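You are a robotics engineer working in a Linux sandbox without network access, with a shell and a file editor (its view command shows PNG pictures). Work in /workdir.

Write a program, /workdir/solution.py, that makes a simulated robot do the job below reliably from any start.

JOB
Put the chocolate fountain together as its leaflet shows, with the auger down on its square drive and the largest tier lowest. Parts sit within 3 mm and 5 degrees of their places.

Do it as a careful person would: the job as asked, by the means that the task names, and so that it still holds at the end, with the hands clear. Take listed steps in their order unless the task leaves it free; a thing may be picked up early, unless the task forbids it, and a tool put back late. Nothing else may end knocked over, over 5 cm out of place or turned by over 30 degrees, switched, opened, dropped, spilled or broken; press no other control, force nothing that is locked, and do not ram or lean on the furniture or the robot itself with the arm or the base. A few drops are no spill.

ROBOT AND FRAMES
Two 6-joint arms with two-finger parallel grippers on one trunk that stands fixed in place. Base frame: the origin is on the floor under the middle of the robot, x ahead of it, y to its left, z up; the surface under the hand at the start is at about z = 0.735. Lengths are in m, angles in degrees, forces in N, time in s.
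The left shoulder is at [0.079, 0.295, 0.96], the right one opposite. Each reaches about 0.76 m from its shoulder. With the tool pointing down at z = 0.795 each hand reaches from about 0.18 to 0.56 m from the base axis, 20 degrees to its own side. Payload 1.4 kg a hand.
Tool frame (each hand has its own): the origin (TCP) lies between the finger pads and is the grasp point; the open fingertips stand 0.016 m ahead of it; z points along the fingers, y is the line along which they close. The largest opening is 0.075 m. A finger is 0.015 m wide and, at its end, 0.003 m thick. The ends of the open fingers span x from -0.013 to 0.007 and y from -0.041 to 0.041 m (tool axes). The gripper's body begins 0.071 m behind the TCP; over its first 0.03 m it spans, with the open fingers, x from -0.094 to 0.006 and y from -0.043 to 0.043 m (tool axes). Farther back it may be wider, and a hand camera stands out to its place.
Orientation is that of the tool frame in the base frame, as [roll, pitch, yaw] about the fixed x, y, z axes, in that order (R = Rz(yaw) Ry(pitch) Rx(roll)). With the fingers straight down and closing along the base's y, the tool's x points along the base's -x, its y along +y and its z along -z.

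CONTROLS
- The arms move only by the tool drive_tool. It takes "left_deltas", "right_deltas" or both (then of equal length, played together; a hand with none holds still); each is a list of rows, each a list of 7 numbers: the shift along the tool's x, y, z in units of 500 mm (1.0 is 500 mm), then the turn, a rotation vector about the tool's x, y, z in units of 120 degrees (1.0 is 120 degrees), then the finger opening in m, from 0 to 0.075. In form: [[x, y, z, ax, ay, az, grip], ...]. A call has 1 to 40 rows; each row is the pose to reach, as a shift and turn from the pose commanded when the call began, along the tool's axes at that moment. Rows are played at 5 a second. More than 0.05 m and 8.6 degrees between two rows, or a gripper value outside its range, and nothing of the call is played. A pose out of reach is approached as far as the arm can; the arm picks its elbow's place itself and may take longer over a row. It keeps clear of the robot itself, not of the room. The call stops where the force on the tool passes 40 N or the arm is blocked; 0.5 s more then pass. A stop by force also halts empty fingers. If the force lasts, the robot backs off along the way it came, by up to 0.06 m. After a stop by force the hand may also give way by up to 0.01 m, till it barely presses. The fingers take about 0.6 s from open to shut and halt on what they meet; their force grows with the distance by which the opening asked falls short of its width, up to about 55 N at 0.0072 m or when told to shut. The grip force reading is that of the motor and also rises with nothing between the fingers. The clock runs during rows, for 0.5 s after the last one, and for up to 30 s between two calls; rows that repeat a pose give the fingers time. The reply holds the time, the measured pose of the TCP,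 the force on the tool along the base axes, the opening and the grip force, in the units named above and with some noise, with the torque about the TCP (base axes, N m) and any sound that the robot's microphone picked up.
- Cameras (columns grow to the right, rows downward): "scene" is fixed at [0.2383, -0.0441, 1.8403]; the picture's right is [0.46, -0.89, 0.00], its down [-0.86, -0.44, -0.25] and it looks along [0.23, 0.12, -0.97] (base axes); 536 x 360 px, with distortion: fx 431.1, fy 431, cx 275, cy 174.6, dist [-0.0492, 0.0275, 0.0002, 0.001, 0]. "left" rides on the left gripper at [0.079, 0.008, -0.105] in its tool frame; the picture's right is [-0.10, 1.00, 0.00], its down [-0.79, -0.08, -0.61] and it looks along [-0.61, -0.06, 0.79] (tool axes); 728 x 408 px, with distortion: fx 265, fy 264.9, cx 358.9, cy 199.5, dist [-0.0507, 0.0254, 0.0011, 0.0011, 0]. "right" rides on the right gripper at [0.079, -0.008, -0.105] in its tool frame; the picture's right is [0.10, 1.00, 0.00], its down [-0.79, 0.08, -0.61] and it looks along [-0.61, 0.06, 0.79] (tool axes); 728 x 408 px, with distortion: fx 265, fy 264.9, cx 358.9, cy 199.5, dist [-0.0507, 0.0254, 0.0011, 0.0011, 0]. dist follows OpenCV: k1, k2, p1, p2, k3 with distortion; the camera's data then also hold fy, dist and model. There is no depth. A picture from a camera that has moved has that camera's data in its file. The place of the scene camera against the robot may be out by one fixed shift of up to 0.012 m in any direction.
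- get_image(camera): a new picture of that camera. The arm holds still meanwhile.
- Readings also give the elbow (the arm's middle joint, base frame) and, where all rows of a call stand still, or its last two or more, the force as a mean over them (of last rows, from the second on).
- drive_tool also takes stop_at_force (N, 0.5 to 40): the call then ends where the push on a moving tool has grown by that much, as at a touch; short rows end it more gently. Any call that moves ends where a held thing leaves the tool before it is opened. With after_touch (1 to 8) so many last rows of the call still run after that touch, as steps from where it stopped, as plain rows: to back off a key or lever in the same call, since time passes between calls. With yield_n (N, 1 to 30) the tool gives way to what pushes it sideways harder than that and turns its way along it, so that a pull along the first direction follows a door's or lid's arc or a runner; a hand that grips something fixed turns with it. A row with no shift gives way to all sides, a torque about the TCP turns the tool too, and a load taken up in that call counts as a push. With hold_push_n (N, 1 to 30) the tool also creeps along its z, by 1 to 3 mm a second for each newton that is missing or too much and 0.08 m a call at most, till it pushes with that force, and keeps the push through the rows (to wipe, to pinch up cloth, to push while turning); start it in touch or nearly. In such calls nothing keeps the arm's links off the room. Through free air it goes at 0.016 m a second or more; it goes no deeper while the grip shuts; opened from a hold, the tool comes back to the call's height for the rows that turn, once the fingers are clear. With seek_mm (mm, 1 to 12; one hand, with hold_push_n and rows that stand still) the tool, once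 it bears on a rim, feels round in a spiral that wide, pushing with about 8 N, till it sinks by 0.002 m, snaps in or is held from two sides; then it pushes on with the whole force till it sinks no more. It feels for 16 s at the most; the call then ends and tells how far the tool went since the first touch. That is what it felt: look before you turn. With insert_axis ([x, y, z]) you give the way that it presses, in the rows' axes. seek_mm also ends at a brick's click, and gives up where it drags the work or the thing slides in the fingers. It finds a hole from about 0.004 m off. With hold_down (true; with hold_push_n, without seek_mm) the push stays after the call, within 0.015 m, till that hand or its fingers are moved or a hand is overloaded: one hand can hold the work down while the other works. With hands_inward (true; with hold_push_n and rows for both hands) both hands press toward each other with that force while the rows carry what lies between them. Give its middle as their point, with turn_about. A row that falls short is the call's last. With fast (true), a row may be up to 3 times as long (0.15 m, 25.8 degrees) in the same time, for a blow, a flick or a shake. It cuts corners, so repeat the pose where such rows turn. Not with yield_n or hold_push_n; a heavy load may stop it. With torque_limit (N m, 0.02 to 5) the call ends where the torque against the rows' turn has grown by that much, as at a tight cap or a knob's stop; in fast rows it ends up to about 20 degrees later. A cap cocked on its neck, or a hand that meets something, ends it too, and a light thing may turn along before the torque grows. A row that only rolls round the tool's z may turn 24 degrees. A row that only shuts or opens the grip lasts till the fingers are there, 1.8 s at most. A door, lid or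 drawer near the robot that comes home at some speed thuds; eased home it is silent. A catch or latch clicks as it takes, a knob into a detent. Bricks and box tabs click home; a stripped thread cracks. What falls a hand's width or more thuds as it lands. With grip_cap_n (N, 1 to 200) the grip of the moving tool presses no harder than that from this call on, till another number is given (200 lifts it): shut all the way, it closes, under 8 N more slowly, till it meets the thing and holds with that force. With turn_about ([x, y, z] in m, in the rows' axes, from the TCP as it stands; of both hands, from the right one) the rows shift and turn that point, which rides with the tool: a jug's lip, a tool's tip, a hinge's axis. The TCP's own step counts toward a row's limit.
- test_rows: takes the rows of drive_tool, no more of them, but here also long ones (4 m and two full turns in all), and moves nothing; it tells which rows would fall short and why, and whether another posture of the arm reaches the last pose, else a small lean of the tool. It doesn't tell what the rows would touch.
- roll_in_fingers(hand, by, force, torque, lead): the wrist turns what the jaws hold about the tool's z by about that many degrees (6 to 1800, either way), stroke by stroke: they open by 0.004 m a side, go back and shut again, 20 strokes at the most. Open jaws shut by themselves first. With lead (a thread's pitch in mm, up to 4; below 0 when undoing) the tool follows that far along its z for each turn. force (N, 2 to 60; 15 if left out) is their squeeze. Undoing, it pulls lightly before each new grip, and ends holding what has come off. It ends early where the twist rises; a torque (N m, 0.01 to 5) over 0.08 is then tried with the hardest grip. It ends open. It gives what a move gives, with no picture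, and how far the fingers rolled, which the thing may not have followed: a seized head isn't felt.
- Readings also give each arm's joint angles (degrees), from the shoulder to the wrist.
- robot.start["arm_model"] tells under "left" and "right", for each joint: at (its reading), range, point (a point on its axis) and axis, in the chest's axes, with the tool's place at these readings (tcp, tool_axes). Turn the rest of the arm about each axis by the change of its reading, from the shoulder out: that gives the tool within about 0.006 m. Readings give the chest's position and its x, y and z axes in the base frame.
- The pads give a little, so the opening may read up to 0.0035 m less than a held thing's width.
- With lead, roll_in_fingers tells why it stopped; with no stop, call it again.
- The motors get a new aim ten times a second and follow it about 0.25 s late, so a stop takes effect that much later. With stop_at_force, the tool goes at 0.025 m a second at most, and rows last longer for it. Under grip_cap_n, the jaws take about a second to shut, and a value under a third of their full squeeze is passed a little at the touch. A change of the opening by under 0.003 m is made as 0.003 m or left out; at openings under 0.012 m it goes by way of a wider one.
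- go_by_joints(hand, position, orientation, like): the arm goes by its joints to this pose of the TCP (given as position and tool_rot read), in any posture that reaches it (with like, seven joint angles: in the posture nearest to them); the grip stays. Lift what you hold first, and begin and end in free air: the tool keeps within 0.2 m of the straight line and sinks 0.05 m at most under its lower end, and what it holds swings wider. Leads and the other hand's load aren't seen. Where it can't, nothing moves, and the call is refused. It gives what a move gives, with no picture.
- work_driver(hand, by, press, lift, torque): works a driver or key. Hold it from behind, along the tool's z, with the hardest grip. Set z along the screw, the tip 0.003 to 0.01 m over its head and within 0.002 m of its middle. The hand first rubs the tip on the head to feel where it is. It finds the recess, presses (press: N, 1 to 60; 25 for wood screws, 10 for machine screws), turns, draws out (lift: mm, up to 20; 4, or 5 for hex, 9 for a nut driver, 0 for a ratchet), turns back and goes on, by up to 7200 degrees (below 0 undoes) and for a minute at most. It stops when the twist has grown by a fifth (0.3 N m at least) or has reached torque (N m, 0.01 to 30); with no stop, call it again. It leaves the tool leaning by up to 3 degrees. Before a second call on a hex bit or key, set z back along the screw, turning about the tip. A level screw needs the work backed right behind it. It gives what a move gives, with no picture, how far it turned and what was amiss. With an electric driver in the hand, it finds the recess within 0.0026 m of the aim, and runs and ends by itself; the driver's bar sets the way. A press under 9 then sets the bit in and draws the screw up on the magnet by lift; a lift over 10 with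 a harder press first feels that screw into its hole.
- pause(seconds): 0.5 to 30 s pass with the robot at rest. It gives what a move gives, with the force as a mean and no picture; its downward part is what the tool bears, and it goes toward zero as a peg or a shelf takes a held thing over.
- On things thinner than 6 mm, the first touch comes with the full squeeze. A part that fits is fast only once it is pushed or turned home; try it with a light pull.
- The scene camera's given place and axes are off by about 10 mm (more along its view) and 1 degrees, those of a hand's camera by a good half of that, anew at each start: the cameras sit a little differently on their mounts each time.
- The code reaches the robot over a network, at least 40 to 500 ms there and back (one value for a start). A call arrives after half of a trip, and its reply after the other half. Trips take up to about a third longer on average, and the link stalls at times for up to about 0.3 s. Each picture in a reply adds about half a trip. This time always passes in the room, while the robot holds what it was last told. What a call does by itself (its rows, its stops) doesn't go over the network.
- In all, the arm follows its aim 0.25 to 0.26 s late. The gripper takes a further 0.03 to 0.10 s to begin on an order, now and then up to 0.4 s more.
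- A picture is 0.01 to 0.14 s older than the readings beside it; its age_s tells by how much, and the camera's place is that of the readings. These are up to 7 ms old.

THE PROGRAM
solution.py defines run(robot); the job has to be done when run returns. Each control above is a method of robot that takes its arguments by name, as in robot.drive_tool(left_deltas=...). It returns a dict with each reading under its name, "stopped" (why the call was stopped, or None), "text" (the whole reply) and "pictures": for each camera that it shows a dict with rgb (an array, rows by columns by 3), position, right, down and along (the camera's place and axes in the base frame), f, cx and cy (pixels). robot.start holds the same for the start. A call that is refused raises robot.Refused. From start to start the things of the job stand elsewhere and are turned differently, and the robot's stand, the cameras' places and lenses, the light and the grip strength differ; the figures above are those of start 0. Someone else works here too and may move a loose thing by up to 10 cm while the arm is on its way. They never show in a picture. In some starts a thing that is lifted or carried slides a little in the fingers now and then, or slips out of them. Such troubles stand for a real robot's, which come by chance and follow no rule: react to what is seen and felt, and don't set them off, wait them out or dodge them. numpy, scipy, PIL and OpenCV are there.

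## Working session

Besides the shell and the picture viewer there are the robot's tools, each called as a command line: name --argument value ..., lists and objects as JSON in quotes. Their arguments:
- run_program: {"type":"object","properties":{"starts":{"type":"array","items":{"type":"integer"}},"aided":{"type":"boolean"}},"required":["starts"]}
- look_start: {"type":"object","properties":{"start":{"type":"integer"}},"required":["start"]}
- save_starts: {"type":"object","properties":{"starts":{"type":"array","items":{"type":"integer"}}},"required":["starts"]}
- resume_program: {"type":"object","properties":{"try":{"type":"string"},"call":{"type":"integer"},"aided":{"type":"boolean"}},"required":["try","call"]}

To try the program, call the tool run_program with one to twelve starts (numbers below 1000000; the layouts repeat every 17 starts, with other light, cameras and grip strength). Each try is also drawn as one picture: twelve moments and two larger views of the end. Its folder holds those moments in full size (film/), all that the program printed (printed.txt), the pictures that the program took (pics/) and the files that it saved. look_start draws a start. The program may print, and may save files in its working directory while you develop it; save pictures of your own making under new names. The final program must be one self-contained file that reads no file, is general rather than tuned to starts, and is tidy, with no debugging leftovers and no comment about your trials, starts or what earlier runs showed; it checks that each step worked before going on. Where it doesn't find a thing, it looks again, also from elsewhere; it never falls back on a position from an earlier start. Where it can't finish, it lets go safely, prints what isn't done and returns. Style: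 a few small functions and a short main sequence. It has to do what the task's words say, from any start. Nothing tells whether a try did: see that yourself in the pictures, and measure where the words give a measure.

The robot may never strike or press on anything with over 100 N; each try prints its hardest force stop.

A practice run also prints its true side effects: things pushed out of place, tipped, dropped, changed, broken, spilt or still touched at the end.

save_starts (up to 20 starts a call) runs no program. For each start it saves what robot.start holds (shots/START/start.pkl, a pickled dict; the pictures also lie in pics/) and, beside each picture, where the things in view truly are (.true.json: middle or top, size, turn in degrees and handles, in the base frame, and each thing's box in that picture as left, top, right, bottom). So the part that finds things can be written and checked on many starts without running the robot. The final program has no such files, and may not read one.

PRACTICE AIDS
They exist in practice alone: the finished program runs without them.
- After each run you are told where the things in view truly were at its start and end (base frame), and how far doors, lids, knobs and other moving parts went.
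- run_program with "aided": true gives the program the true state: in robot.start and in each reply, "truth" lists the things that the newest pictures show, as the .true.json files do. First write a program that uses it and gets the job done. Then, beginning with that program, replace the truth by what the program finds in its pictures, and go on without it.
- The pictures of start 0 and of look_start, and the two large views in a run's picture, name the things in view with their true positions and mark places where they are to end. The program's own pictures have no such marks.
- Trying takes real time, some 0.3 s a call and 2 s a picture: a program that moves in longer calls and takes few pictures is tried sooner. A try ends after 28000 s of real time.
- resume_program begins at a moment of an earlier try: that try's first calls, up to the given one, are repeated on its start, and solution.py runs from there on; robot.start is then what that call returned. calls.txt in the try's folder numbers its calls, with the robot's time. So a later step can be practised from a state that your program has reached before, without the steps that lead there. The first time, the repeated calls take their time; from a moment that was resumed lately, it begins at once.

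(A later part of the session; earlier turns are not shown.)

```bash
cd /workdir && cat src/5_motion.py src/6_job.py
```

```text
# ---------------------------------------------------------------- moving

TRUNK = box((-200, 165), (-465, 465), (0, 880))
FURNITURE = [box((-900, 900), (-1500, 1500), (-200, -12)), box((-167, 167), (-382, 382), (-200, 0))]
LEAFLET = Convex((x, y, z) for x, z in ((183, -12), (340, 255), (520, 255), (520, -12)) for y in (-320, 320))
SHAKE = np.outer([0.6, -0.6, 0.5, -0.5, 0.4, -0.3, 0.2, 0], [0.4, 0.4, 0.4, 1, 1, 1]) * DEG


class Trouble(Exception):
    """A step didn't work out."""


class Obstacles:
    """What an arm has to keep clear of; a part that it handles is left out."""

    def __init__(self, world, arm, but=None, other_at=None):
        mat, other = world.mat.at(), world.other(arm)
        self.arm, self.solids = arm, [(inv(mat), solid) for solid in [LEAFLET, *FURNITURE]]
        self.solids.append((arm.root.local @ inv(arm.root.at()), TRUNK))
        clouds = [apply(T, shape.cloud) for T, shape in world.things(but)]
        for q in [other.joints()] if other_at is None else other_at:
            clouds += [apply(T, body.cloud) for T, body in other.bodies(q, OPEN)]
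        self.cloud = np.vstack(clouds)

    def clearance(self, q, gap, load=None):
        """The least distance of the arm, and of a load given as (pose in the hand, shape), from all this."""
        bodies = self.arm.bodies(q, gap)
        if load:
            bodies.append((self.arm.tool(q) @ load[0], load[1].hull))
        own = np.vstack([apply(T, body.corners) for T, body in bodies])
        return min([body.distance(inv(T), self.cloud) for T, body in bodies]
                   + [solid.distance(back, own) for back, solid in self.solids])


def in_steps(arm, corners, shift, turn):
    """Joint angles on straight lines between the corners, at most a shift and a turn of the tool apart."""
    path = []
    for a, b in zip(corners, corners[1:]):
        probes = [arm.tool(q) for q in np.linspace(a, b, 7)]
        moves = 6 * np.array([offset(*pair) for pair in zip(probes, probes[1:])])
        count = max(norm(moves[:, :3], axis=1).max() / shift, norm(moves[:, 3:], axis=1).max() / turn)
        path += list(np.linspace(a, b, int(count) + 2)[1:])
    return path


def drive(world, arm, corners, pace=0.035):
    """Leads an arm through true joint angles, and checks that it got through and kept its load."""
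    aims = [q - arm.droop(q) for q in corners] or [arm.aim]
    aims = in_steps(arm, [arm.aim, *aims], pace, min(7.5, 220 * pace) * DEG)
    for first in range(0, len(aims), 40):
        start, *poses = [arm.chain(q, arm.root.local)[6] for q in [arm.aim, *aims[first:first + 40]]]
        rows, gap = [[*offset(start, T) / np.repeat([0.5, 120 * DEG], 3), arm.grip] for T in poses], arm.gap
        world.read(world.robot.drive_tool(**{arm.side + "_deltas": np.array(rows).tolist()}))
        arm.aim = aims[first:first + 40][-1]
        stopped = world.reply["stopped"] or abs(arm.aim - arm.q).max() > 10 * DEG
        if stopped:
            arm.aim, arm.lead = arm.q, np.zeros(3)
        if arm.held and arm.gap < 0.85 * gap:
            lost, arm.held = arm.held, None
            lost.known = False
            set_grip(world, arm, opening(lost.shape))
            raise Trouble("it slipped out of the fingers")
        if stopped:
            raise Trouble("the arm was stopped on its way")
    if arm.held:
        arm.held.loosen(arm.held.doubt(0.1, 0.1, 0.2))


def reach(arm, T):
    q = arm.solve(T)
    if q is None:
        raise Trouble("a pose is out of reach")
    return q


def slide(world, arm, T, shake=0.0):
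    """Moves the tool along a straight line; a fading shake near the end frees the joints from friction."""
    start = arm.tool(arm.aim + arm.droop(arm.aim))
    way = offset(start, pose(arm.lead) @ T)
    shares = np.linspace(0, 1, max(int(norm(way[:3]) / 0.01) + 2, len(SHAKE)))[1:]
    line = np.array([reach(arm, nudged(start, share * way)) for share in [*shares, 1]])
    line[-len(SHAKE):] += shake * SHAKE
    drive(world, arm, line)


def settle(world, arm, T, within, point=np.zeros(3), axes=(1, 1, 0.7)):
    """Brings a point of the tool to its place at pose T, learning how far the command has to lead."""
    for _ in range(4):
        near = norm(offset(arm.at(), T)[:3]) < 0.02
        slide(world, arm, T, shake=1.0)
        miss = (apply(T, point) - apply(arm.at(), point)) * axes
        if norm(miss) < within:
            break
        arm.lead = np.clip(arm.lead + 0.4 * near * miss, -5 * MM, 5 * MM)


def back_off(world, arm):
    """Draws an empty hand back along the straight line that leaves it most room."""
    start, obstacles, options = arm.at(), Obstacles(world, arm), []
    for rise, far in product((0.1, 0.6, 1.5, 100), (0.04, 0.08)):
        way = unit(rise * UP - unit(start[:3, 2] * (1, 1, 0)))
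        line = [arm.solve(pose(way * d) @ start) for d in np.linspace(0.01, far, 5)]
        if all(q is not None for q in line):
            options.append((sum(1 / max(obstacles.clearance(q, arm.gap), MM) for q in line), tuple(way * far)))
    if options and obstacles.clearance(arm.joints(), arm.gap) < 0.03:
        slide(world, arm, pose(min(options)[1]) @ start)


def travel(world, arm, T):
    """Takes the tool to a pose by a way that is clear of everything."""
    ends, obstacles = [arm.joints(), reach(arm, T)], Obstacles(world, arm, arm.held)
    load = arm.held and (inv(arm.at()) @ arm.held.at(), arm.held.shape)
    gap = arm.gap if arm.held else max(arm.gap, arm.grip)
    rooms = [obstacles.clearance(q, gap, load) - 2 * MM for q in ends]

    def clear(q):
        need = min(0.03, *(room + 0.03 * norm(q - end) for room, end in zip(rooms, ends)))
        return obstacles.clearance(q, gap, load) > need

    for attempt in range(600):
        scale = min(1, attempt / 60)
        shifts = [scale * (RANDOM.normal(size=3) * 0.07 * scale + UP * RANDOM.uniform(0, 0.3)) for _ in ends]
        turns = RANDOM.normal(size=(2, 3)) * 0.3 * scale ** 2
        vias = [arm.solve(pose(shift) @ arm.tool(q) @ pose(turn=turn)) for shift, turn, q in zip(shifts, turns, ends)]
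        corners = [q for q in vias if q is not None] + ends[1:]
        if all(map(clear, RANDOM.permutation(in_steps(arm, ends[:1] + corners, 0.02, 5 * DEG)))):
            arm.lead = np.zeros(3)
            return drive(world, arm, corners, 0.028 if arm.held else 0.04)
    raise Trouble("no clear way was found")


def set_grip(world, arm, gap):
    arm.grip = gap
    drive(world, arm, [])


def park(world, arm):
    T = hand_pose((0.30, 0.44 * arm.sign, 1.06), 0, 20 * DEG)
    if norm(offset(arm.at(), T)[:3]) > 0.03:
        travel(world, arm, T)


def hand_pose(point, heading, tilt):
    """The tool at a point, its fingers swung from straight down by tilt toward a heading."""
    return pose(point, UP * heading) @ pose(turn=(0, np.pi - tilt, 0))


def viewpoint(world, arm, points, apart=(), other_at=None, steep=0.6, but=None):
    """The best tool pose, and its merit, from which to see some points, unlike the given ways of looking."""
    target, obstacles, other = points.mean(0), Obstacles(world, arm, other_at=other_at), world.other(arm)
    blockers = world.things(but) + [b for q in (other_at or [])[:1] for b in other.bodies(q, 0.04)]
    options = []
    for heading, tilt, far, aside in product(range(-180, 180, 15), range(-15, 61, 15), (0.2, 0.25, 0.31), (-0.5, 0, 0.5)):
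        T = hand_pose(target, heading * DEG, tilt * DEG)
        way = unit(np.array([-0.36, aside, 1]))
        T = T @ pose(-far * way - arm.camera.local[:3, 3])
        way = T[:3, :3] @ way
        merit = (-3 * far - abs(way[2] + steep) - 0.2 * abs(aside)
                 - sum((unit(way[:2]) @ unit(a[:2])) ** 2 for a in apart))
        options.append((merit, T))
    for merit, T in sorted(options, key=lambda option: -option[0]):
        q = arm.solve(T)
        if (q is not None and arm.room(q) > 5 * DEG and obstacles.clearance(q, OPEN) > 0.035
                and unhidden((T @ arm.camera.local)[:3, 3], points, blockers).mean() > 0.6):
            return merit, T
    return -np.inf, None


# ---------------------------------------------------------------- planning grips

# Where a part is pinched: height on its axis and width there.
GRIPS = {BASIN: (0.013, 0.040), AUGER: (0.161, 0.0094), TUBE: (0.046, 0.0324), CROWN: (0.017, 0.0558),
         LARGE: (0.0275, 0.042), MEDIUM: (0.0275, 0.042), SMALL: (0.0275, 0.042)}
PINCH = 0.011
HOVER = 0.06
HEADINGS = np.arange(0, 360, 10)
TILTS = np.r_[-90:45:5, 45:65:2.5, 65:105:5]


def opening(shape):
    return min(OPEN, GRIPS[shape][1] + 0.028)


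def pinches(world, shape, tilts=TILTS):
    """The tool's poses in a part's frame that pinch it, by arm and tilt against the part's axis."""
    height, width = GRIPS[shape]
    grips = {tilt: hand_pose(UP * height, 0, tilt * DEG) @ pose(-UP * PINCH) for tilt in tilts}
    return {(arm, tilt): grip for arm in world.arms for tilt, grip in grips.items()
            if all(finger.distance(inv(grip @ pose((0, side * (width / 2 + MM), 0))), shape.cloud) > 0
                   for side, finger in FINGERS)}


def stances(world, part, T, grips, lift=HOVER):
    """For each grip, the cost and tool pose of the best way to have a part at pose T and straight above it."""
    obstacles, best = {arm: Obstacles(world, arm, part, []) for arm in world.arms}, {}
    for ((arm, tilt), grip), heading in product(grips.items(), HEADINGS):
        tool = T @ pose(turn=UP * heading * DEG) @ grip
        if tool[2, 2] > -0.3 or arm.solve(tool) is None:
            continue
        qs = [arm.solve(pose(UP * height) @ tool) for height in (0, 0.04, lift + 5 * MM)]
        if any(q is None for q in qs):
            continue
        key = arm, tilt, heading % 90 * (part.shape is AUGER)
        cost = (8 * DEG / min(map(arm.room, qs)) + (tool[2, 0] + 0.65) ** 2
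                + 0.4 * (qs[0][0] ** 4 + (qs[0][4] - np.pi / 2) ** 2))
        if cost + 0.32 < best.get(key, [np.inf])[0]:
            room = min(obstacles[arm].clearance(q, opening(part.shape)) for q in qs[:2])
            cost += 0.008 / np.clip(room, MM, 0.025)
            if room > 1.5 * MM and cost < best.get(key, [np.inf])[0]:
                best[key] = cost, tool
    return best


def cheapest(picks, puts):
    """Cost, arm and both tool poses of the best grip that serves for picking up and for putting down."""
    moves = [(picks[key][0] + puts[key][0], key[0], picks[key][1], puts[key][1]) for key in picks if key in puts]
    return min(moves, key=lambda move: move[0], default=(np.inf,))


def support(world, part):
    """The part of the fountain whose boss, drive or spigot centres a part."""
    below = [p for p in world.parts if p.placed and p.shape in (BASE, BASIN, TUBE) and p.level < part.level]
    return world.base if part is world.auger else below[-1]


def seat(world, part):
    below = support(world, part)
    return below.at() @ pose(UP * (part.level - below.level), UP * (world.drive_turn or 0))


def headroom(world, point):
    """How far a part's foot has to rise from a point to be clear of the things there."""
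    axis = world.base.at()[:3, 3]
    if norm((point - axis)[:2]) > 0.03:
        return HOVER
    return axis[2] + max(0.08, *(p.level + p.shape.height for p in world.parts if p.placed)) + 0.014 - point[2]


def free_spots(world, part):
    """Poses on the board in which a part can be stood, the handiest first."""
    if part.shape is AUGER:
        return [world.mat.at() @ HOLDER[0] @ pose(turn=UP * turn * DEG) for turn in range(0, 90, 15)]
    others = np.vstack([apply(T, shape.cloud) for T, shape in world.things(part)])
    spots = apply(world.mat.at(), RANDOM.uniform(-1, 1, (150, 3)) * np.r_[MAT - 0.6 * part.shape.radius - 0.01, 0])
    room = norm(spots[:, None, :2] - others[::3, :2], axis=2).min(1) - part.shape.radius
    merit = np.minimum(room, 0.07) - 0.5 * abs(spots[:, 0] - 0.42) + RANDOM.uniform(0, 0.04, len(spots))
    spots = [spots[i] for i in np.argsort(-merit) if room[i] > 0.02][:24]
    return [lying(spot, RANDOM.choice(HEADINGS) * DEG) if part.shape is TUBE and i % 2 else pose(spot)
            for i, spot in enumerate(spots)]


def plan(world, part, picks, mounts):
    """The arm, its poses for picking and putting, and a spot to regrip at, or None if the seat is the better goal."""
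    best = (*cheapest(picks, mounts), None)
    if best[0] > 6:
        mounts = mountings(world, part, pinches(world, part.shape))
        tilts = {key[1] for key in mounts}
        grips = {key[:2]: inv(part.at() @ pose(turn=UP * key[2] * DEG)) @ tool for key, (_, tool) in picks.items()}
        for count, spot in enumerate(free_spots(world, part)):
            move = cheapest(picks, stances(world, part, spot, grips))
            if move[0] < best[0]:
                onward = cheapest(stances(world, part, spot, pinches(world, part.shape, tilts)), mounts)
                best = min(best, (2 + max(move[0], min(onward[0], 30)), *move[1:], spot), key=lambda m: m[0])
            if best[0] < 5 + count / 2:
                break
    if best[0] == np.inf:
        raise Trouble("no grip was found")
    return best[1:]


def mountings(world, part, grips):
    T = seat(world, part)
    return stances(world, part, T, {key: grip for key, grip in grips.items() if grip[2, 0] < -0.15}, headroom(world, T[:3, 3]))


# ---------------------------------------------------------------- the job

SURVEY = [(0.33, 0.42, 1.0, -75, 0), (0.40, 0.14, 1.0, -50, 20), (0.42, 0.30, 1.0, 0, 8),
          (0.33, 0.25, 1.0, 60, 0), (0.27, 0.22, 1.01, 0, 0)]


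def tour(world, arm, stray):
    """Pictures from over an arm's half of the table; the places stray at random by the given measure."""
    park(world, world.other(arm))
    arm.grip = OPEN
    for x, y, z, heading, tilt in SURVEY:
        for scale in np.linspace(stray, 2, 30):
            T = nudged(hand_pose((x, y * arm.sign, z), heading * arm.sign * DEG, tilt * DEG),
                       scale * RANDOM.normal(size=6) * spread(40, 25, 8, 15))
            q = arm.solve(T)
            if q is not None and T[2, 3] > 0.97 and (not world.mat.known or Obstacles(world, arm).clearance(q, OPEN) > 0.035):
                travel(world, arm, T)
                yield world.snap(arm)
                break


def survey(world):
    """Looks over the table with the free hands, and finds the parts that aren't where they were thought to be."""
    views = [view for arm in world.arms if not arm.held for view in tour(world, arm, float(world.mat.known))]
    if not world.mat.known:
        world.calibrate(views)
    for _ in range(3):
        for view in views:
            world.study(view)
        for part in world.known():
            shares = [view.match[part] for view in views if view.match[part] >= 0]
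            part.known = bool(part.parent) or max(shares, default=1) > 0.45
        world.find(views)


def measure_drive(world):
    """Turns the base's frame like the square drive, whose bright top a hand looks at from above."""
    angles = np.linspace(0, 2 * np.pi, 64, endpoint=False)
    rings = np.array([ring(radius * MM, angles, 0.08) for radius in (3.5, 4, 4.5, 5, 5.5)])
    options = [(*viewpoint(world, arm, apply(world.base.at(), rings[0]), other_at=[], steep=1), arm) for arm in world.arms]
    _, T, arm = max(options, key=lambda option: option[0])
    if T is None:
        raise Trouble("the drive can't be seen")
    park(world, world.other(arm))
    arm.grip = OPEN
    travel(world, arm, T)
    view = world.look(arm)
    bright = sample(view.rgb, view.project(apply(inv(view.T) @ world.base.at(), rings))).mean(2)
    world.drive_turn = np.angle(-(bright * np.exp(4j * angles)).sum()) / 4


def pick(world, part):
    """Takes a part up with a grip that can go on to its seat, or else to a spot for regripping."""
    grips = pinches(world, part.shape)
    arm, tool, _, _ = plan(world, part, stances(world, part, part.at(), grips), mountings(world, part, grips))
    grip, (height, width) = inv(part.at()) @ tool, GRIPS[part.shape]
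    park(world, world.other(arm))
    arm.grip = opening(part.shape)
    travel(world, arm, pose(UP * HOVER) @ tool)
    for above, within in ((0.012, 2.5 * MM), (0, 1.5 * MM)):
        if world.look(arm).match[part] < 0.35:
            part.known = False
            raise Trouble("it is no longer where it was")
        settle(world, arm, pose(UP * above) @ part.at() @ grip, within)
    set_grip(world, arm, 0.0)
    if abs(arm.gap - width) > 4 * MM:
        part.known = False
        set_grip(world, arm, opening(part.shape))
        raise Trouble("the fingers missed it")
    arm.held, part.pivot = part, height
    part.put(arm, part.at(), spread(0.5, 0.5, 0.5, 0))
    part.loosen(part.doubt(1.2, 1.2, 2))
    world.look(arm)
    lift(world, arm)


def lift(world, arm):
    slide(world, arm, pose(UP * max(headroom(world, arm.held.at()[:3, 3]), 0)) @ arm.at())
    world.look(arm)


def holding(arm, tool, T):
    """The pose, near that of tool, at which the held part has the foot and the axis of T."""
    grip = inv(arm.at()) @ arm.held.at()
    there = tool @ grip
    there = pose(turn=np.cross(there[:3, 2], T[:3, 2])) @ there
    there[:3, 3] = T[:3, 3]
    if arm.held.shape is AUGER:
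        there = there @ pose(turn=UP * ((offset(there, T)[5] + np.pi / 4) % (np.pi / 2) - np.pi / 4))
    return there @ inv(grip)


def watchers(world, arm, tool, height):
    """Brings the free hand to where its camera sees the goal from another side. Gives the arms that see it."""
    other, sweep = world.other(arm), [reach(arm, pose(UP * h) @ tool) for h in (0, height / 2, height)]
    points = apply(world.goal.at(), arm.held.shape.cloud)
    merit, T = viewpoint(world, other, points, [tool[:3, 2]], sweep, 0.45, arm.held)
    if merit < -2:
        park(world, other)
        return [arm]
    other.grip = OPEN
    travel(world, other, T)
    return [arm, other]


def descend(world, arm, tool, level, floor, search):
    """Lowers the held part in steps from one height over the goal to another, or till it catches."""
    goal = nudged(world.goal.at(), search * RANDOM.normal(size=6) * spread(1, 0, 0, 8))
    foot = (inv(arm.at()) @ arm.held.at())[:3, 3]
    settle(world, arm, holding(arm, tool, pose(UP * level) @ goal), (1.8 if floor else 1) * MM, foot, (1, 1, 0))
    while True:
        miss = (arm.held.at() - goal)[:3, 3]
        if miss[2] < floor + 1.2 * MM or miss[2] - level > (7 + 6 * search) * MM:
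            return
        arm.lead = np.clip(arm.lead - 0.4 * miss, -5 * MM, 5 * MM) * (1, 1, 0)
        level -= np.clip(level - floor, 5 * MM, 0.018) if floor else np.interp(norm(miss[:2]) / MM, (1, 2), (5, 2)) * MM
        slide(world, arm, holding(arm, tool, pose(UP * level) @ goal), shake=0.8)


def lower(world, arm, tool, eyes):
    """Lowers the held part onto the goal. Where it catches, it is lifted a little and aimed anew."""
    for attempt in range(10):
        for part in world.parts:
            if part.placed and part.parent:
                part.loosen(part.doubt(0.15, 0.05, 0.2))
        for eye in eyes:
            world.look(eye)
        height = (arm.held.at() - world.goal.at())[2, 3]
        if height < 2.2 * MM:
            return
        descend(world, arm, tool, height + 4 * MM * (attempt > 0), 0.032 * (height > 0.05), np.clip(0.25 * (attempt - 2), 0, 1))
    raise Trouble("it doesn't go down")


def release(world, arm, T):
    """Lets go of a part that should now come to rest at pose T."""
    part, arm.held = arm.held, None
    part.pivot = 0.0
    part.put(None, T, spread(1.5, 1.5, 1.5, 3 * (part.shape is AUGER)))
    set_grip(world, arm, opening(part.shape))
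    world.look(arm)
    back_off(world, arm)


def place(world, arm):
    """Puts the held part on its seat, or stands it on the board if the grip doesn't allow that."""
    part, grip = arm.held, inv(arm.held.at()) @ arm.at()
    _, _, tool, spot = plan(world, part, {(arm, 0, 0): (0, arm.at())}, mountings(world, part, {(arm, 0): grip}))
    world.goal.put(*((support(world, part), seat(world, part)) if spot is None else (None, spot)), np.zeros(6))
    height = headroom(world, world.goal.at()[:3, 3])
    park(world, world.other(arm))
    travel(world, arm, pose(UP * height) @ tool)
    eyes = watchers(world, arm, tool, height) if spot is None else [arm]
    lower(world, arm, tool, eyes)
    T = holding(arm, tool, world.goal.at()) @ inv(arm.at()) @ part.at()
    release(world, arm, T)
    part.known = any([world.look(eye).match[part] > 0.4 for eye in eyes])


def seated(world, part):
    """Whether a part is seen on its seat; if so, it counts as a piece of the fountain from now on."""
    T = inv(seat(world, part)) @ part.at()
    part.placed = part.known and not part.parent and norm(T[:3, 3]) < 2.5 * MM and T[2, 2] > np.cos(4 * DEG)
    if part.placed:
        T = seat(world, part) @ pose(turn=UP * np.arctan2(T[1, 0], T[0, 0]))
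        part.put(world.base, T, spread(0.5, 0.3, 0.3, 3 * (part.shape is AUGER)))
    return part.placed


def mount(world, part):
    """Works on a part till it is on its seat. Gives whether that came about."""
    for _ in range(20):
        try:
            holder = next((arm for arm in world.arms if arm.held), None)
            for arm in world.arms:
                if not arm.held:
                    back_off(world, arm)
            if not (part.known and world.base.known):
                survey(world)
            elif part is world.auger and world.drive_turn is None:
                measure_drive(world)
            elif holder:
                place(world, holder)
            else:
                pick(world, part)
        except Trouble as trouble:
            print(f"{part.name}: {trouble}")
        if seated(world, part):
            return True
    return False


def run(robot):
    world = World(robot)
    for part in world.parts[1:]:
        if not mount(world, part):
            print("Not done:", ", ".join(p.name for p in world.parts if not p.placed))
            break
    for arm in world.arms:
        park(world, arm)
```

```bash
cd /workdir && cat dev/hooks.py dev/dbg.py dev/lg.sh dev/ov.py dev/ed.py; ls dev runs tmp | head -120
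```

```text
# ---- debug hooks
import pickle,time,traceback,os,builtins
DBG=dict(n=0,calls=0,truth={},t0=time.time())
def log(*a):
    with open('log.txt','a') as f: builtins.print(*a,file=f)
def print(*a):
    log('PRINT',*a);builtins.print(*a)
def note_truth(o,w):
    out=''
    for t in o.get('truth') or []:
        if 'board' in t['name'] or 'leaflet' in t['name']: continue
        k=(t['name'],tuple(t['centre']),t['tilt'],t['yaw'] if t['name'] in('auger','fountain base') else 0)
        if any(a.held and truth_name(a.held)==t['name'] and norm(middle(a.held.at(),a.held.shape)-t['centre'])<0.04 for a in w.arms):
            out='T%s/%d'%((np.array(t['centre'])/MM).round().astype(int),t['tilt'])+('/%d'%k[3] if k[3] else '');continue
        L=DBG['truth'].setdefault(t['name'],[])
        if not any(norm(np.subtract(k[1],j[1]))<0.0019 and abs(k[2]-j[2])<2 and abs(k[3]-j[3])<3 for j in L[-(4 if 'tube' in k[0] else 1):]): L.append(k);log('      TRUTH',*k)
    return out
_snap=World.snap
def snap(self,arm):
    g=self.robot.get_image;got=[]
    class P:
        def get_image(_,camera): got.append(g(camera=camera));return got[0]
    r=self.robot;self.robot=P();v=_snap(self,arm);self.robot=r;DBG['calls']+=1
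    v.n=DBG['n'];DBG['n']+=1;note_truth(got[0],self)
    pickle.dump(dict(side=arm.side,pic=got[0]['pictures'][arm.side],truth=got[0].get('truth'),read={k:x for k,x in self.reply.items() if k not in('pictures','truth','arm_model')},state=dump(self)),open('v%03d.pkl'%v.n,'wb'))
    return v
World.snap=snap
def frames_of(w): return [w.mat,*w.parts,w.goal]
def dump(w):
    F=[None,*w.arms,*frames_of(w)];plain=lambda o:{k:v for k,v in vars(o).items() if v is None or isinstance(v,(np.ndarray,np.generic,float,int,bool,str))}
    return dict(x=w.belief.x.copy(),P=w.belief.P.copy(),calls=DBG['calls'],w=plain(w),parts=[(F.index(p.parent),plain(p)) for p in frames_of(w)],arms=[(F.index(a.held),plain(a)) for a in w.arms])
def restore(w,d):
    F=[None,*w.arms,*frames_of(w)];w.belief.x=d['x'].copy();w.belief.P=d['P'].copy();vars(w).update(d['w'])
    for p,(i,v) in zip(frames_of(w),d['parts']): vars(p).update(v);p.parent=F[i]
    for a,(i,v) in zip(w.arms,d['arms']): vars(a).update(v);a.held=F[i]
def rel(w,p,G=None):
    G=seat(w,p) if G is None else G;T=inv(G)@p.at();R=G[:3,:3]
    return '%s@%s t%s'%(p.name,(R@T[:3,3]/MM).round(1),((R@T[:3,2])[:2]/DEG).round(1))+(' y%.0f'%(np.arctan2(T[1,0],T[0,0])/DEG) if p.shape is AUGER else '')
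_look=World.look
def look(self,arm,*a,**k):
    T0=arm.at();H=[(x,x.held,inv(x.at())@x.held.at()) for x in self.arms if x.held]
    v=_look(self,arm,*a,**k)
    log('    look',v.n,arm.side[0],'c%d'%DBG['calls'],' '.join('%s:%d'%(p.name[:4],m*100) for p,m in v.match.items() if m>=0),'d',((arm.at()-T0)[:3,3]/MM).round(1),*['%s dh%s'%(rel(self,p),(offset(G,inv(x.at())@p.at())[:5]/[MM,MM,MM,DEG,DEG]).round(1)) for x,p,G in H])
    cv2.imwrite('o%03d.jpg'%v.n,draw(self,v,1.5,v.n)[:,:,::-1])
    return v
World.look=look
_init=World.__init__
def init(self,robot):
    class R:
        def __getattr__(_,k): return getattr(robot,k)
        def drive_tool(_,**k): DBG['calls']+=1;return robot.drive_tool(**k)
    _init(self,R())
World.__init__=init
_drive=drive
def drive(world,arm,corners,*a,**k):
    try: return _drive(world,arm,corners,*a,**k)
    finally:
        o=world.reply
        e=((arm.at()-arm.tool(corners[-1]))[:3,3]/MM+arm.lead/MM).round(1) if len(corners) else ''
        near=arm.held and norm(arm.held.at()[:2,3]-world.goal.at()[:2,3])<0.03
        log('  drive',arm.side[0],'t%.0f/%.0f'%(o['clock'],time.time()-DBG['t0']),(arm.at()[:3,3]/MM).round().astype(int),'e',e,'L',(arm.lead/MM).round(1),'F',np.round(o[arm.side+'_wrist_force']).astype(int),'g%.1f/%.0f'%(arm.gap/MM,o[arm.side+'_finger_force']),rel(world,arm.held,world.goal.at()) if near else '',note_truth(o,world),('STOP '+o['stopped']) if o['stopped'] else '',*['NOTE '+l for l in o['text'].split('\n') if 'sound' in l or 'short' in l or 'heard' in l])
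def traced(name,after=None):
    f=globals()[name]
    def g(*a,**k):
        log(name.upper(),*[getattr(x,'name',getattr(x,'side','')) for x in a[1:]],'c%d'%DBG['calls'],'rt%.0f'%(time.time()-DBG['t0']))
        r=f(*a,**k)
        if after: log(' =',name,after(r,*a))
        return r
    globals()[name]=g
traced('survey',lambda r,w,*a:[(p.name,middle(p.at(),p.shape).round(3).tolist(),round(np.arccos(min(1,p.at()[2,2]))/DEG)) if p.known else p.name+' MISSING' for p in w.parts if not(p.placed and p.parent)])
traced('measure_drive',lambda r,w:w.drive_turn/DEG)
traced('plan',lambda r,w,p,pk,m:(r[0].side,'tilts',[round(np.arctan2(-T[2,0],-T[2,2])/DEG) for T in r[1:3]],'q',[(r[0].solve(T)/DEG).round() for T in r[1:3] if r[0].solve(T) is not None],'cost %.1f'%cheapest(pk,m)[0],'' if r[3] is None else 'STAGE %s'%r[3][:3,2:].T))
traced('pick');traced('place',lambda r,w,a:[rel(w,p) for p in w.parts if not p.placed][0]);traced('descend');traced('release')
np.set_printoptions(precision=2,suppress=True,linewidth=200)
np.set_printoptions(precision=2,suppress=True,linewidth=200)
def draw(w,view,k=1,txt=''):
    im=cv2.resize(np.uint8(view.rgb.clip(0,255)),None,fx=k,fy=k,interpolation=cv2.INTER_CUBIC)
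    for p in [w.mat]+w.known():
        T=inv(view.T)@p.at();o=seen_outline(view,p.shape,T,view.hands+w.things(p),4);m=getattr(view,"match",{}).get(p,np.nan)
        col=(0,160,255) if m!=m else (0,255,0) if m>0.4 else (255,0,255)
        for u in view.project(apply(T,o[:,:3])): cv2.circle(im,tuple(np.round(((u+.5)*k-.5)*16).astype(int)),10,col,-1,cv2.LINE_AA,4)
    im=np.ascontiguousarray(im[::-1,::-1]);cv2.putText(im,str(txt),(5,20),0,0.6,(0,255,255),2)
    return im
def truth_name(p): return {'base':'fountain base'}.get(p.name,'tower tube' if 'tube' in p.name else p.name)
# lg.sh run from to : log without drive lines unless D=1
f=runs/$1/log.txt; sed -n "/$2/,/${3:-ZZZZ}/p" $f | if [ -z "$D" ]; then grep -v '^  drive' ; else cat; fi | sed 's/  */ /g; s/\[ /[/g' | cut -c1-${W:-170} | head -${N:-100}
import sys,cv2,numpy as np
sys.path.insert(0,'dev');from show import sheet
run=sys.argv[1];k=float(sys.argv[3]) if len(sys.argv)>3 else 0.667
ims=[cv2.imread(f'{run}/o{i:03d}.jpg') for i in eval(sys.argv[2])]
crop=eval(sys.argv[4]) if len(sys.argv)>4 else (0,0,1092,612)
ims=[cv2.resize(i[crop[1]:crop[3],crop[0]:crop[2],::-1],None,fx=k,fy=k,interpolation=cv2.INTER_AREA if k<1 else cv2.INTER_CUBIC) for i in ims if i is not None]
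sheet(ims,max(1,min(len(ims),1500//ims[0].shape[1])))
def sub(f,a,b):
    f=full(f);s=open(f).read();assert a in s,(f,a);open(f,'w').write(s.replace(a,b,1))
def between(f,a,b,new):
    f=full(f);s=open(f).read();i=s.index(a);j=s.index(b,i) if b else len(s);open(f,'w').write(s[:i]+new+s[j:])
def full(f):
    import glob
    return glob.glob('src/%d_*.py'%f)[0] if isinstance(f,int) else f
dev:
ba.py
ba2.py
ba3.py
base.py
dbg.py
e1.py
e2.py
e3.py
e4.py
e5.py
ed.py
hooks.py
kin.py
lg.sh
mkresume.py
mm.sh
mock.py
ov.py
refit.py
shapes.py
show.py
t1.py
t2.py
vis.py
x1.py
x2.py
x3.py
zoom.py

runs:
002_start2
003_start9
004_start2
005_start2
006_start2
007_start2
008_start0
008_start10
008_start11
008_start13
008_start16
008_start3
008_start4
008_start5
008_start8
009_start11
010_start11
011_start11
012_start20
012_start23
012_start26
012_start33

tmp:
V.pkl
V2.pkl
V3.pkl
V4.pkl
a.png
au.py
b.png
c.png
c.py
d.py
f.py
g.py
h.py
j.py
k.py
l.py
m.py
m1.txt
m2.py
m2.txt
mount.pkl
o1
o2
poses.pkl
sol.py
state.py
```

```bash
cd /workdir && cat dev/zoom.py dev/refit.py dev/mock.py tmp/m.py dev/mm.sh dev/mkresume.py
```

```text
# python3 dev/zoom.py "[(run,n,part,z_mm,half_px)]"  : zoomed crops with and without overlay
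import sys,pickle
exec(''.join(open(f'src/{n}.py').read() for n in('1_geom','2_belief','3_vision','4_world','5_motion'))+open('dev/dbg.py').read())
h=open('dev/hooks.py').read();exec(h[h.index('def frames_of'):h.index('def rel(')])
sys.path.insert(0,'dev');from show import sheet
class Fake:
    def __init__(s,e): s.start=e['read'];s.e=e
    def get_image(s,camera): return {'pictures':{camera:s.e['pic']}}
def loadv(run,n):
    e=pickle.load(open('runs/%s/v%03d.pkl'%(run,n),'rb'));w=World(Fake(e));restore(w,e['state']);v=w.snap(w.arms[e['side']=='right']);v.n=n;v.truth=e['truth']
    return w,v
if __name__=='__main__':
    out=[]
    for run,n,pi,z,half in eval(sys.argv[1]):
        w,v=loadv(run,n);w.study(v);p=w.parts[pi]
        u=v.project(apply(inv(v.T)@p.at(),UP[None]*z*MM))[0];k=360/(2*half)
        M=np.array([[-k,0,180+k*u[0]],[0,-k,180+k*u[1]]]);im=cv2.warpAffine(w.robot.e['pic']['rgb'],M,(360,360),flags=cv2.INTER_CUBIC);im2=im.copy()
        for q in w.known():
            T=inv(v.T)@q.at();o=seen_outline(v,q.shape,T,w.things(q),1.5)
            for x in v.project(apply(T,o[:,:3])): cv2.circle(im2,tuple(np.round((M@[*x,1])*16).astype(int)),14,(0,255,0) if q is p else (0,160,255),-1,cv2.LINE_AA,4)
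        cv2.putText(im,'%s %d %.2fmm/px'%(run[:3],n,norm((inv(v.T)@p.at()@[0,0,z*MM,1])[2])/v.focal[0]/k/MM),(5,20),0,0.6,(0,255,255),2)
        out+=[im,im2]
    sheet(out,4)
# python3 dev/refit.py part "corners" "[(run,n),...]"
import sys
exec(open('dev/zoom.py').read().split("if __name__")[0])
pi=int(sys.argv[1]);C=np.array(eval(sys.argv[2]),float);C0=C.copy();S=[]
for run,n in eval(sys.argv[3]):
    w,v=loadv(run,n);w.study(v);p=w.parts[pi];S.append([v,inv(v.T)@p.at(),v.hands+w.things(p),np.zeros(6),w.robot.e['pic']['rgb']]);v.edges=v.tints=None
n=len(C)
for reach in(5,4,4,3,3,3,2,2,2,2):
    sh=Turned(C);N=2*n+6*len(S);H=np.zeros((N,N));b=np.zeros(N);hit=np.zeros((n,2));shares=[]
    for k,(v,T,bl,d,_) in enumerate(S):
        T=nudged(T,d);o=seen_outline(v,sh,T,bl,3)
        if len(o)<10: continue
        miss,clear=v.nearest_edges(*v.normals(T,o),reach,False);G=pixel_slopes(v,T,o)
        rz=np.c_[norm(o[:,:2],axis=1),o[:,2]];D=rz[:,None]-sh.at;u=np.clip((D*sh.run).sum(2)/(sh.run**2).sum(1),0,1);i=norm(D-u[...,None]*sh.run,axis=2).argmin(1);r=np.arange(len(o));u=u[r,i]
        g=np.c_[(G[:,:2]*unit(o[:,:2])).sum(1),G[:,2]]*MM;J=np.zeros((len(o),N))
        for c in(0,1): J[r,2*i+c]+=g[:,c]*(1-u);J[r,2*((i+1)%n)+c]+=g[:,c]*u
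        J[:,2*n+6*k:][:,:6]=G;wt=clear/(1+(miss/(.4*reach))**2)**2*.3
        H+=J.T@(J*wt[:,None]);b+=J.T@(wt*miss);shares.append(np.mean(clear*(abs(miss)<1)))
        j=np.where(u>.5,(i+1)%n,i);np.add.at(hit,j,np.c_[clear*(abs(miss)<1),np.ones(len(o))])
    pr=np.r_[np.full(2*n,.5),np.tile(spread(.5,.5,.5,.01)**-2,len(S))];b-=pr*np.r_[(C-C0)[:,:2].ravel(),np.concatenate([s[3] for s in S])]
    x=np.linalg.solve(H+np.diag(pr),b)*1.2;C[:,:2]+=x[:2*n].reshape(-1,2);C[C0[:,0]==0,0]=0
    for k,s in enumerate(S): s[3]=s[3]+x[2*n+6*k:][:6]
print(np.round(shares,2))
for c,h in zip(C,hit): print(c.round(1),'%.2f of %d'%(h[0]/(h[1]+1e-9),h[1]))
out=[]
for v,T,bl,d,rgb in S[:6]:
    T=nudged(T,d);U=v.project(apply(T,seen_outline(v,sh,T,bl,3)[:,:3]));u=(U.max(0)+U.min(0))/2;k=min(720/(np.ptp(U[:,0])+20),400/(np.ptp(U[:,1])+20))
    M=np.array([[-k,0,360+k*u[0]],[0,-k,200+k*u[1]]]);im=cv2.warpAffine(rgb,M,(720,400),flags=cv2.INTER_CUBIC)
    for x in U: cv2.circle(im,tuple(np.round((M@[*x,1])*16).astype(int)),12,(0,255,0),-1,cv2.LINE_AA,4)
    out.append(im)
sheet(out,2)
import sys,pickle,json,glob,time
class Mock:
    class Refused(Exception): pass
    def __init__(s,start):
        s.start=pickle.load(open(f'shots/{start}/start.pkl','rb'));s.o={k:v for k,v in s.start.items() if k!='pictures'}
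        B=Belief();s.A={k:Arm(B,k) for k in('left','right')};s.n=0;s.rows=0
        for a in s.A.values(): a.read(s.start);a.room=lambda q:min((q-LIMITS[:,0]).min(),(LIMITS[:,1]-q).min())+2*DEG
    def drive_tool(s,**k):
        for side,a in s.A.items():
            rows=k.get(side+'_deltas')
            if rows is None: continue
            assert len(rows)<=40;T0=P=a.tool(a.q);s.n+=1;s.rows+=len(rows)
            for r in rows:
                T=nudged(T0,np.array(r[:6])*np.repeat([.5,120*DEG],3));d=offset(P,T);P=T
                assert norm(d[:3])<0.05 and norm(d[3:])<8.6*DEG,d
                q=a.solve(T);assert q is not None;a.q=q
            R=np.vstack([np.zeros(7),rows]);assert norm(np.diff(R[:,3:6],axis=0),axis=1).max()*120<8.6,'rotvec step'
            s.o[side+'_joint angles']=list(np.insert(a.q/DEG,2,0));s.o[side+'_finger_gap']=rows[-1][6] or s.width(side)
        s.o['stopped']=None;s.o['text']='';return dict(s.o)
    def width(s,side): return 0.04
def truth_world(start,rng=None):
    r=Mock(start);w=World(r)
    T=json.load(open(glob.glob(f'shots/{start}/pics/*scene.true.json')[0]));T=T if isinstance(T,list) else T.get('things',T)
    b=[t for t in T if 'board' in t['name']][0];w.mat.put(None,pose((*b['centre'][:2],BOARD)),np.zeros(6));w.mat.known=True
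    for t in T:
        for p in w.parts:
            if truth_name(p)==t['name'] and not p.known:
                c=np.array(t['centre']);X=pose((*c[:2],BOARD))
                if t['tilt']>60: X=pose(c,UP*{3:60,10:100,16:90}[start]*DEG)@pose((-.03,0,0),(0,np.pi/2,0))
                elif t['tilt']>5: X=pose(c,(-np.sign(c[1])*t['tilt']*DEG,0,0))@pose((0,0,-.016))
                p.put(None,X,np.zeros(6));p.known=True;break
    w.base.placed=True
    return r,w
def why(w,arm,q):
    O=Obstacles(w,arm,arm.held);B=arm.bodies(q,arm.gap);N='tipa tipb fina finb cam body rail wrist fore1 fore2 upper load'.split()
    if arm.held: B.append((arm.tool(q)@inv(arm.at())@arm.held.at(),arm.held.shape.hull))
    o=w.other(arm);C=[(p.name,apply(p.at(),p.shape.cloud)) for p in w.known() if p is not arm.held]+[('o-'+n,apply(T,b.cloud)) for n,(T,b) in zip(N,o.bodies(o.joints(),OPEN))]
    R=[(b.distance(inv(T),c),n,m) for n,(T,b) in zip(N,B) for m,c in C]+[(s.distance(k,apply(T,b.corners)),n,m) for n,(T,b) in zip(N,B) for m,(k,s) in zip(('leaflet','table','board','trunk'),O.solids)]
    d,n,m=min(R);return '%.0f:%s/%s'%(d/MM,n,m)
import sys
exec(open('tmp/sol.py').read());exec(open('dev/dbg.py').read());exec(open('dev/mock.py').read())
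from collections import defaultdict
class V: match=defaultdict(lambda:0.9)
World.look=lambda s,a:V
def measure_drive(w):
    w.drive_turn=0.0
_plan=plan;_ch=cheapest
def plan(w,part,picks,mounts):
    t=time.time();r=_plan(w,part,picks,mounts);c=cheapest(picks,mounts)[0]
    if len(picks)>1 or r[3] is not None: print(' %s %s%.0f c%.1f%s'%(part.name[:5],r[0].side[0],np.degrees(np.arctan2(-r[2][2,0],-r[2][2,2])),c,'' if r[3] is None else ' STAGE%s%s'%(r[3][:2,3].round(2),r[3][:3,2].round(1))),end=';',flush=True)
    return r
_w=watchers
def watchers(*a):
    r=_w(*a)
    if len(r)<2: print(' NOWATCH',end='')
    return r
_tr=travel
def travel(w,arm,T):
    try: _tr(w,arm,T)
    except Trouble:
        print('\nTRAVEL',arm.side,arm.at()[:3,3].round(2),T[:3,3].round(2),(arm.joints()/DEG).round(),(reach(arm,T)/DEG).round(),'other',w.other(arm).at()[:3,3].round(2),[why(w,arm,q) for q in np.linspace(arm.joints(),reach(arm,T),7)]);raise SystemError
_W=World
for s in map(int,sys.argv[1:]):
    World=_W;r,w=truth_world(s);print(s,[p.name for p in w.parts if not p.known],end='')
    if not all(p.known for p in w.parts): print();continue
    r.width=lambda side:GRIPS[next(p for p in w.parts if not p.placed).shape][1]
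    World=lambda r:w
    t=time.time()
    try: run(r)
    except SystemError: pass
    print(' | %.0fs calls %d rows %d'%(time.time()-t,r.n,r.rows))
export OMP_NUM_THREADS=1 OPENBLAS_NUM_THREADS=1; cd /workdir; cat src/[1-9]*.py > tmp/sol.py
(timeout 560 python3 tmp/m.py $1 > tmp/m1.txt 2>&1 & timeout 560 python3 tmp/m.py $2 > tmp/m2.txt 2>&1; wait); cat tmp/m1.txt tmp/m2.txt | uniq | cut -c1-600
import sys,pickle,base64,zlib
e=pickle.load(open('runs/%s/v%03d.pkl'%(sys.argv[1],int(sys.argv[2])),'rb'));d=e['state']
open('tmp/state.py','w').write('import base64,zlib\nSTATE=pickle.loads(zlib.decompress(base64.b64decode(%r)))\n'%base64.b64encode(zlib.compress(pickle.dumps(d)))+'''def resumed(robot):
    w=World(robot);restore(w,STATE);DBG['calls']=STATE['calls'];DBG['n']=%d;return w
'''%(int(sys.argv[2])+1))
print('call',d['calls'])
```

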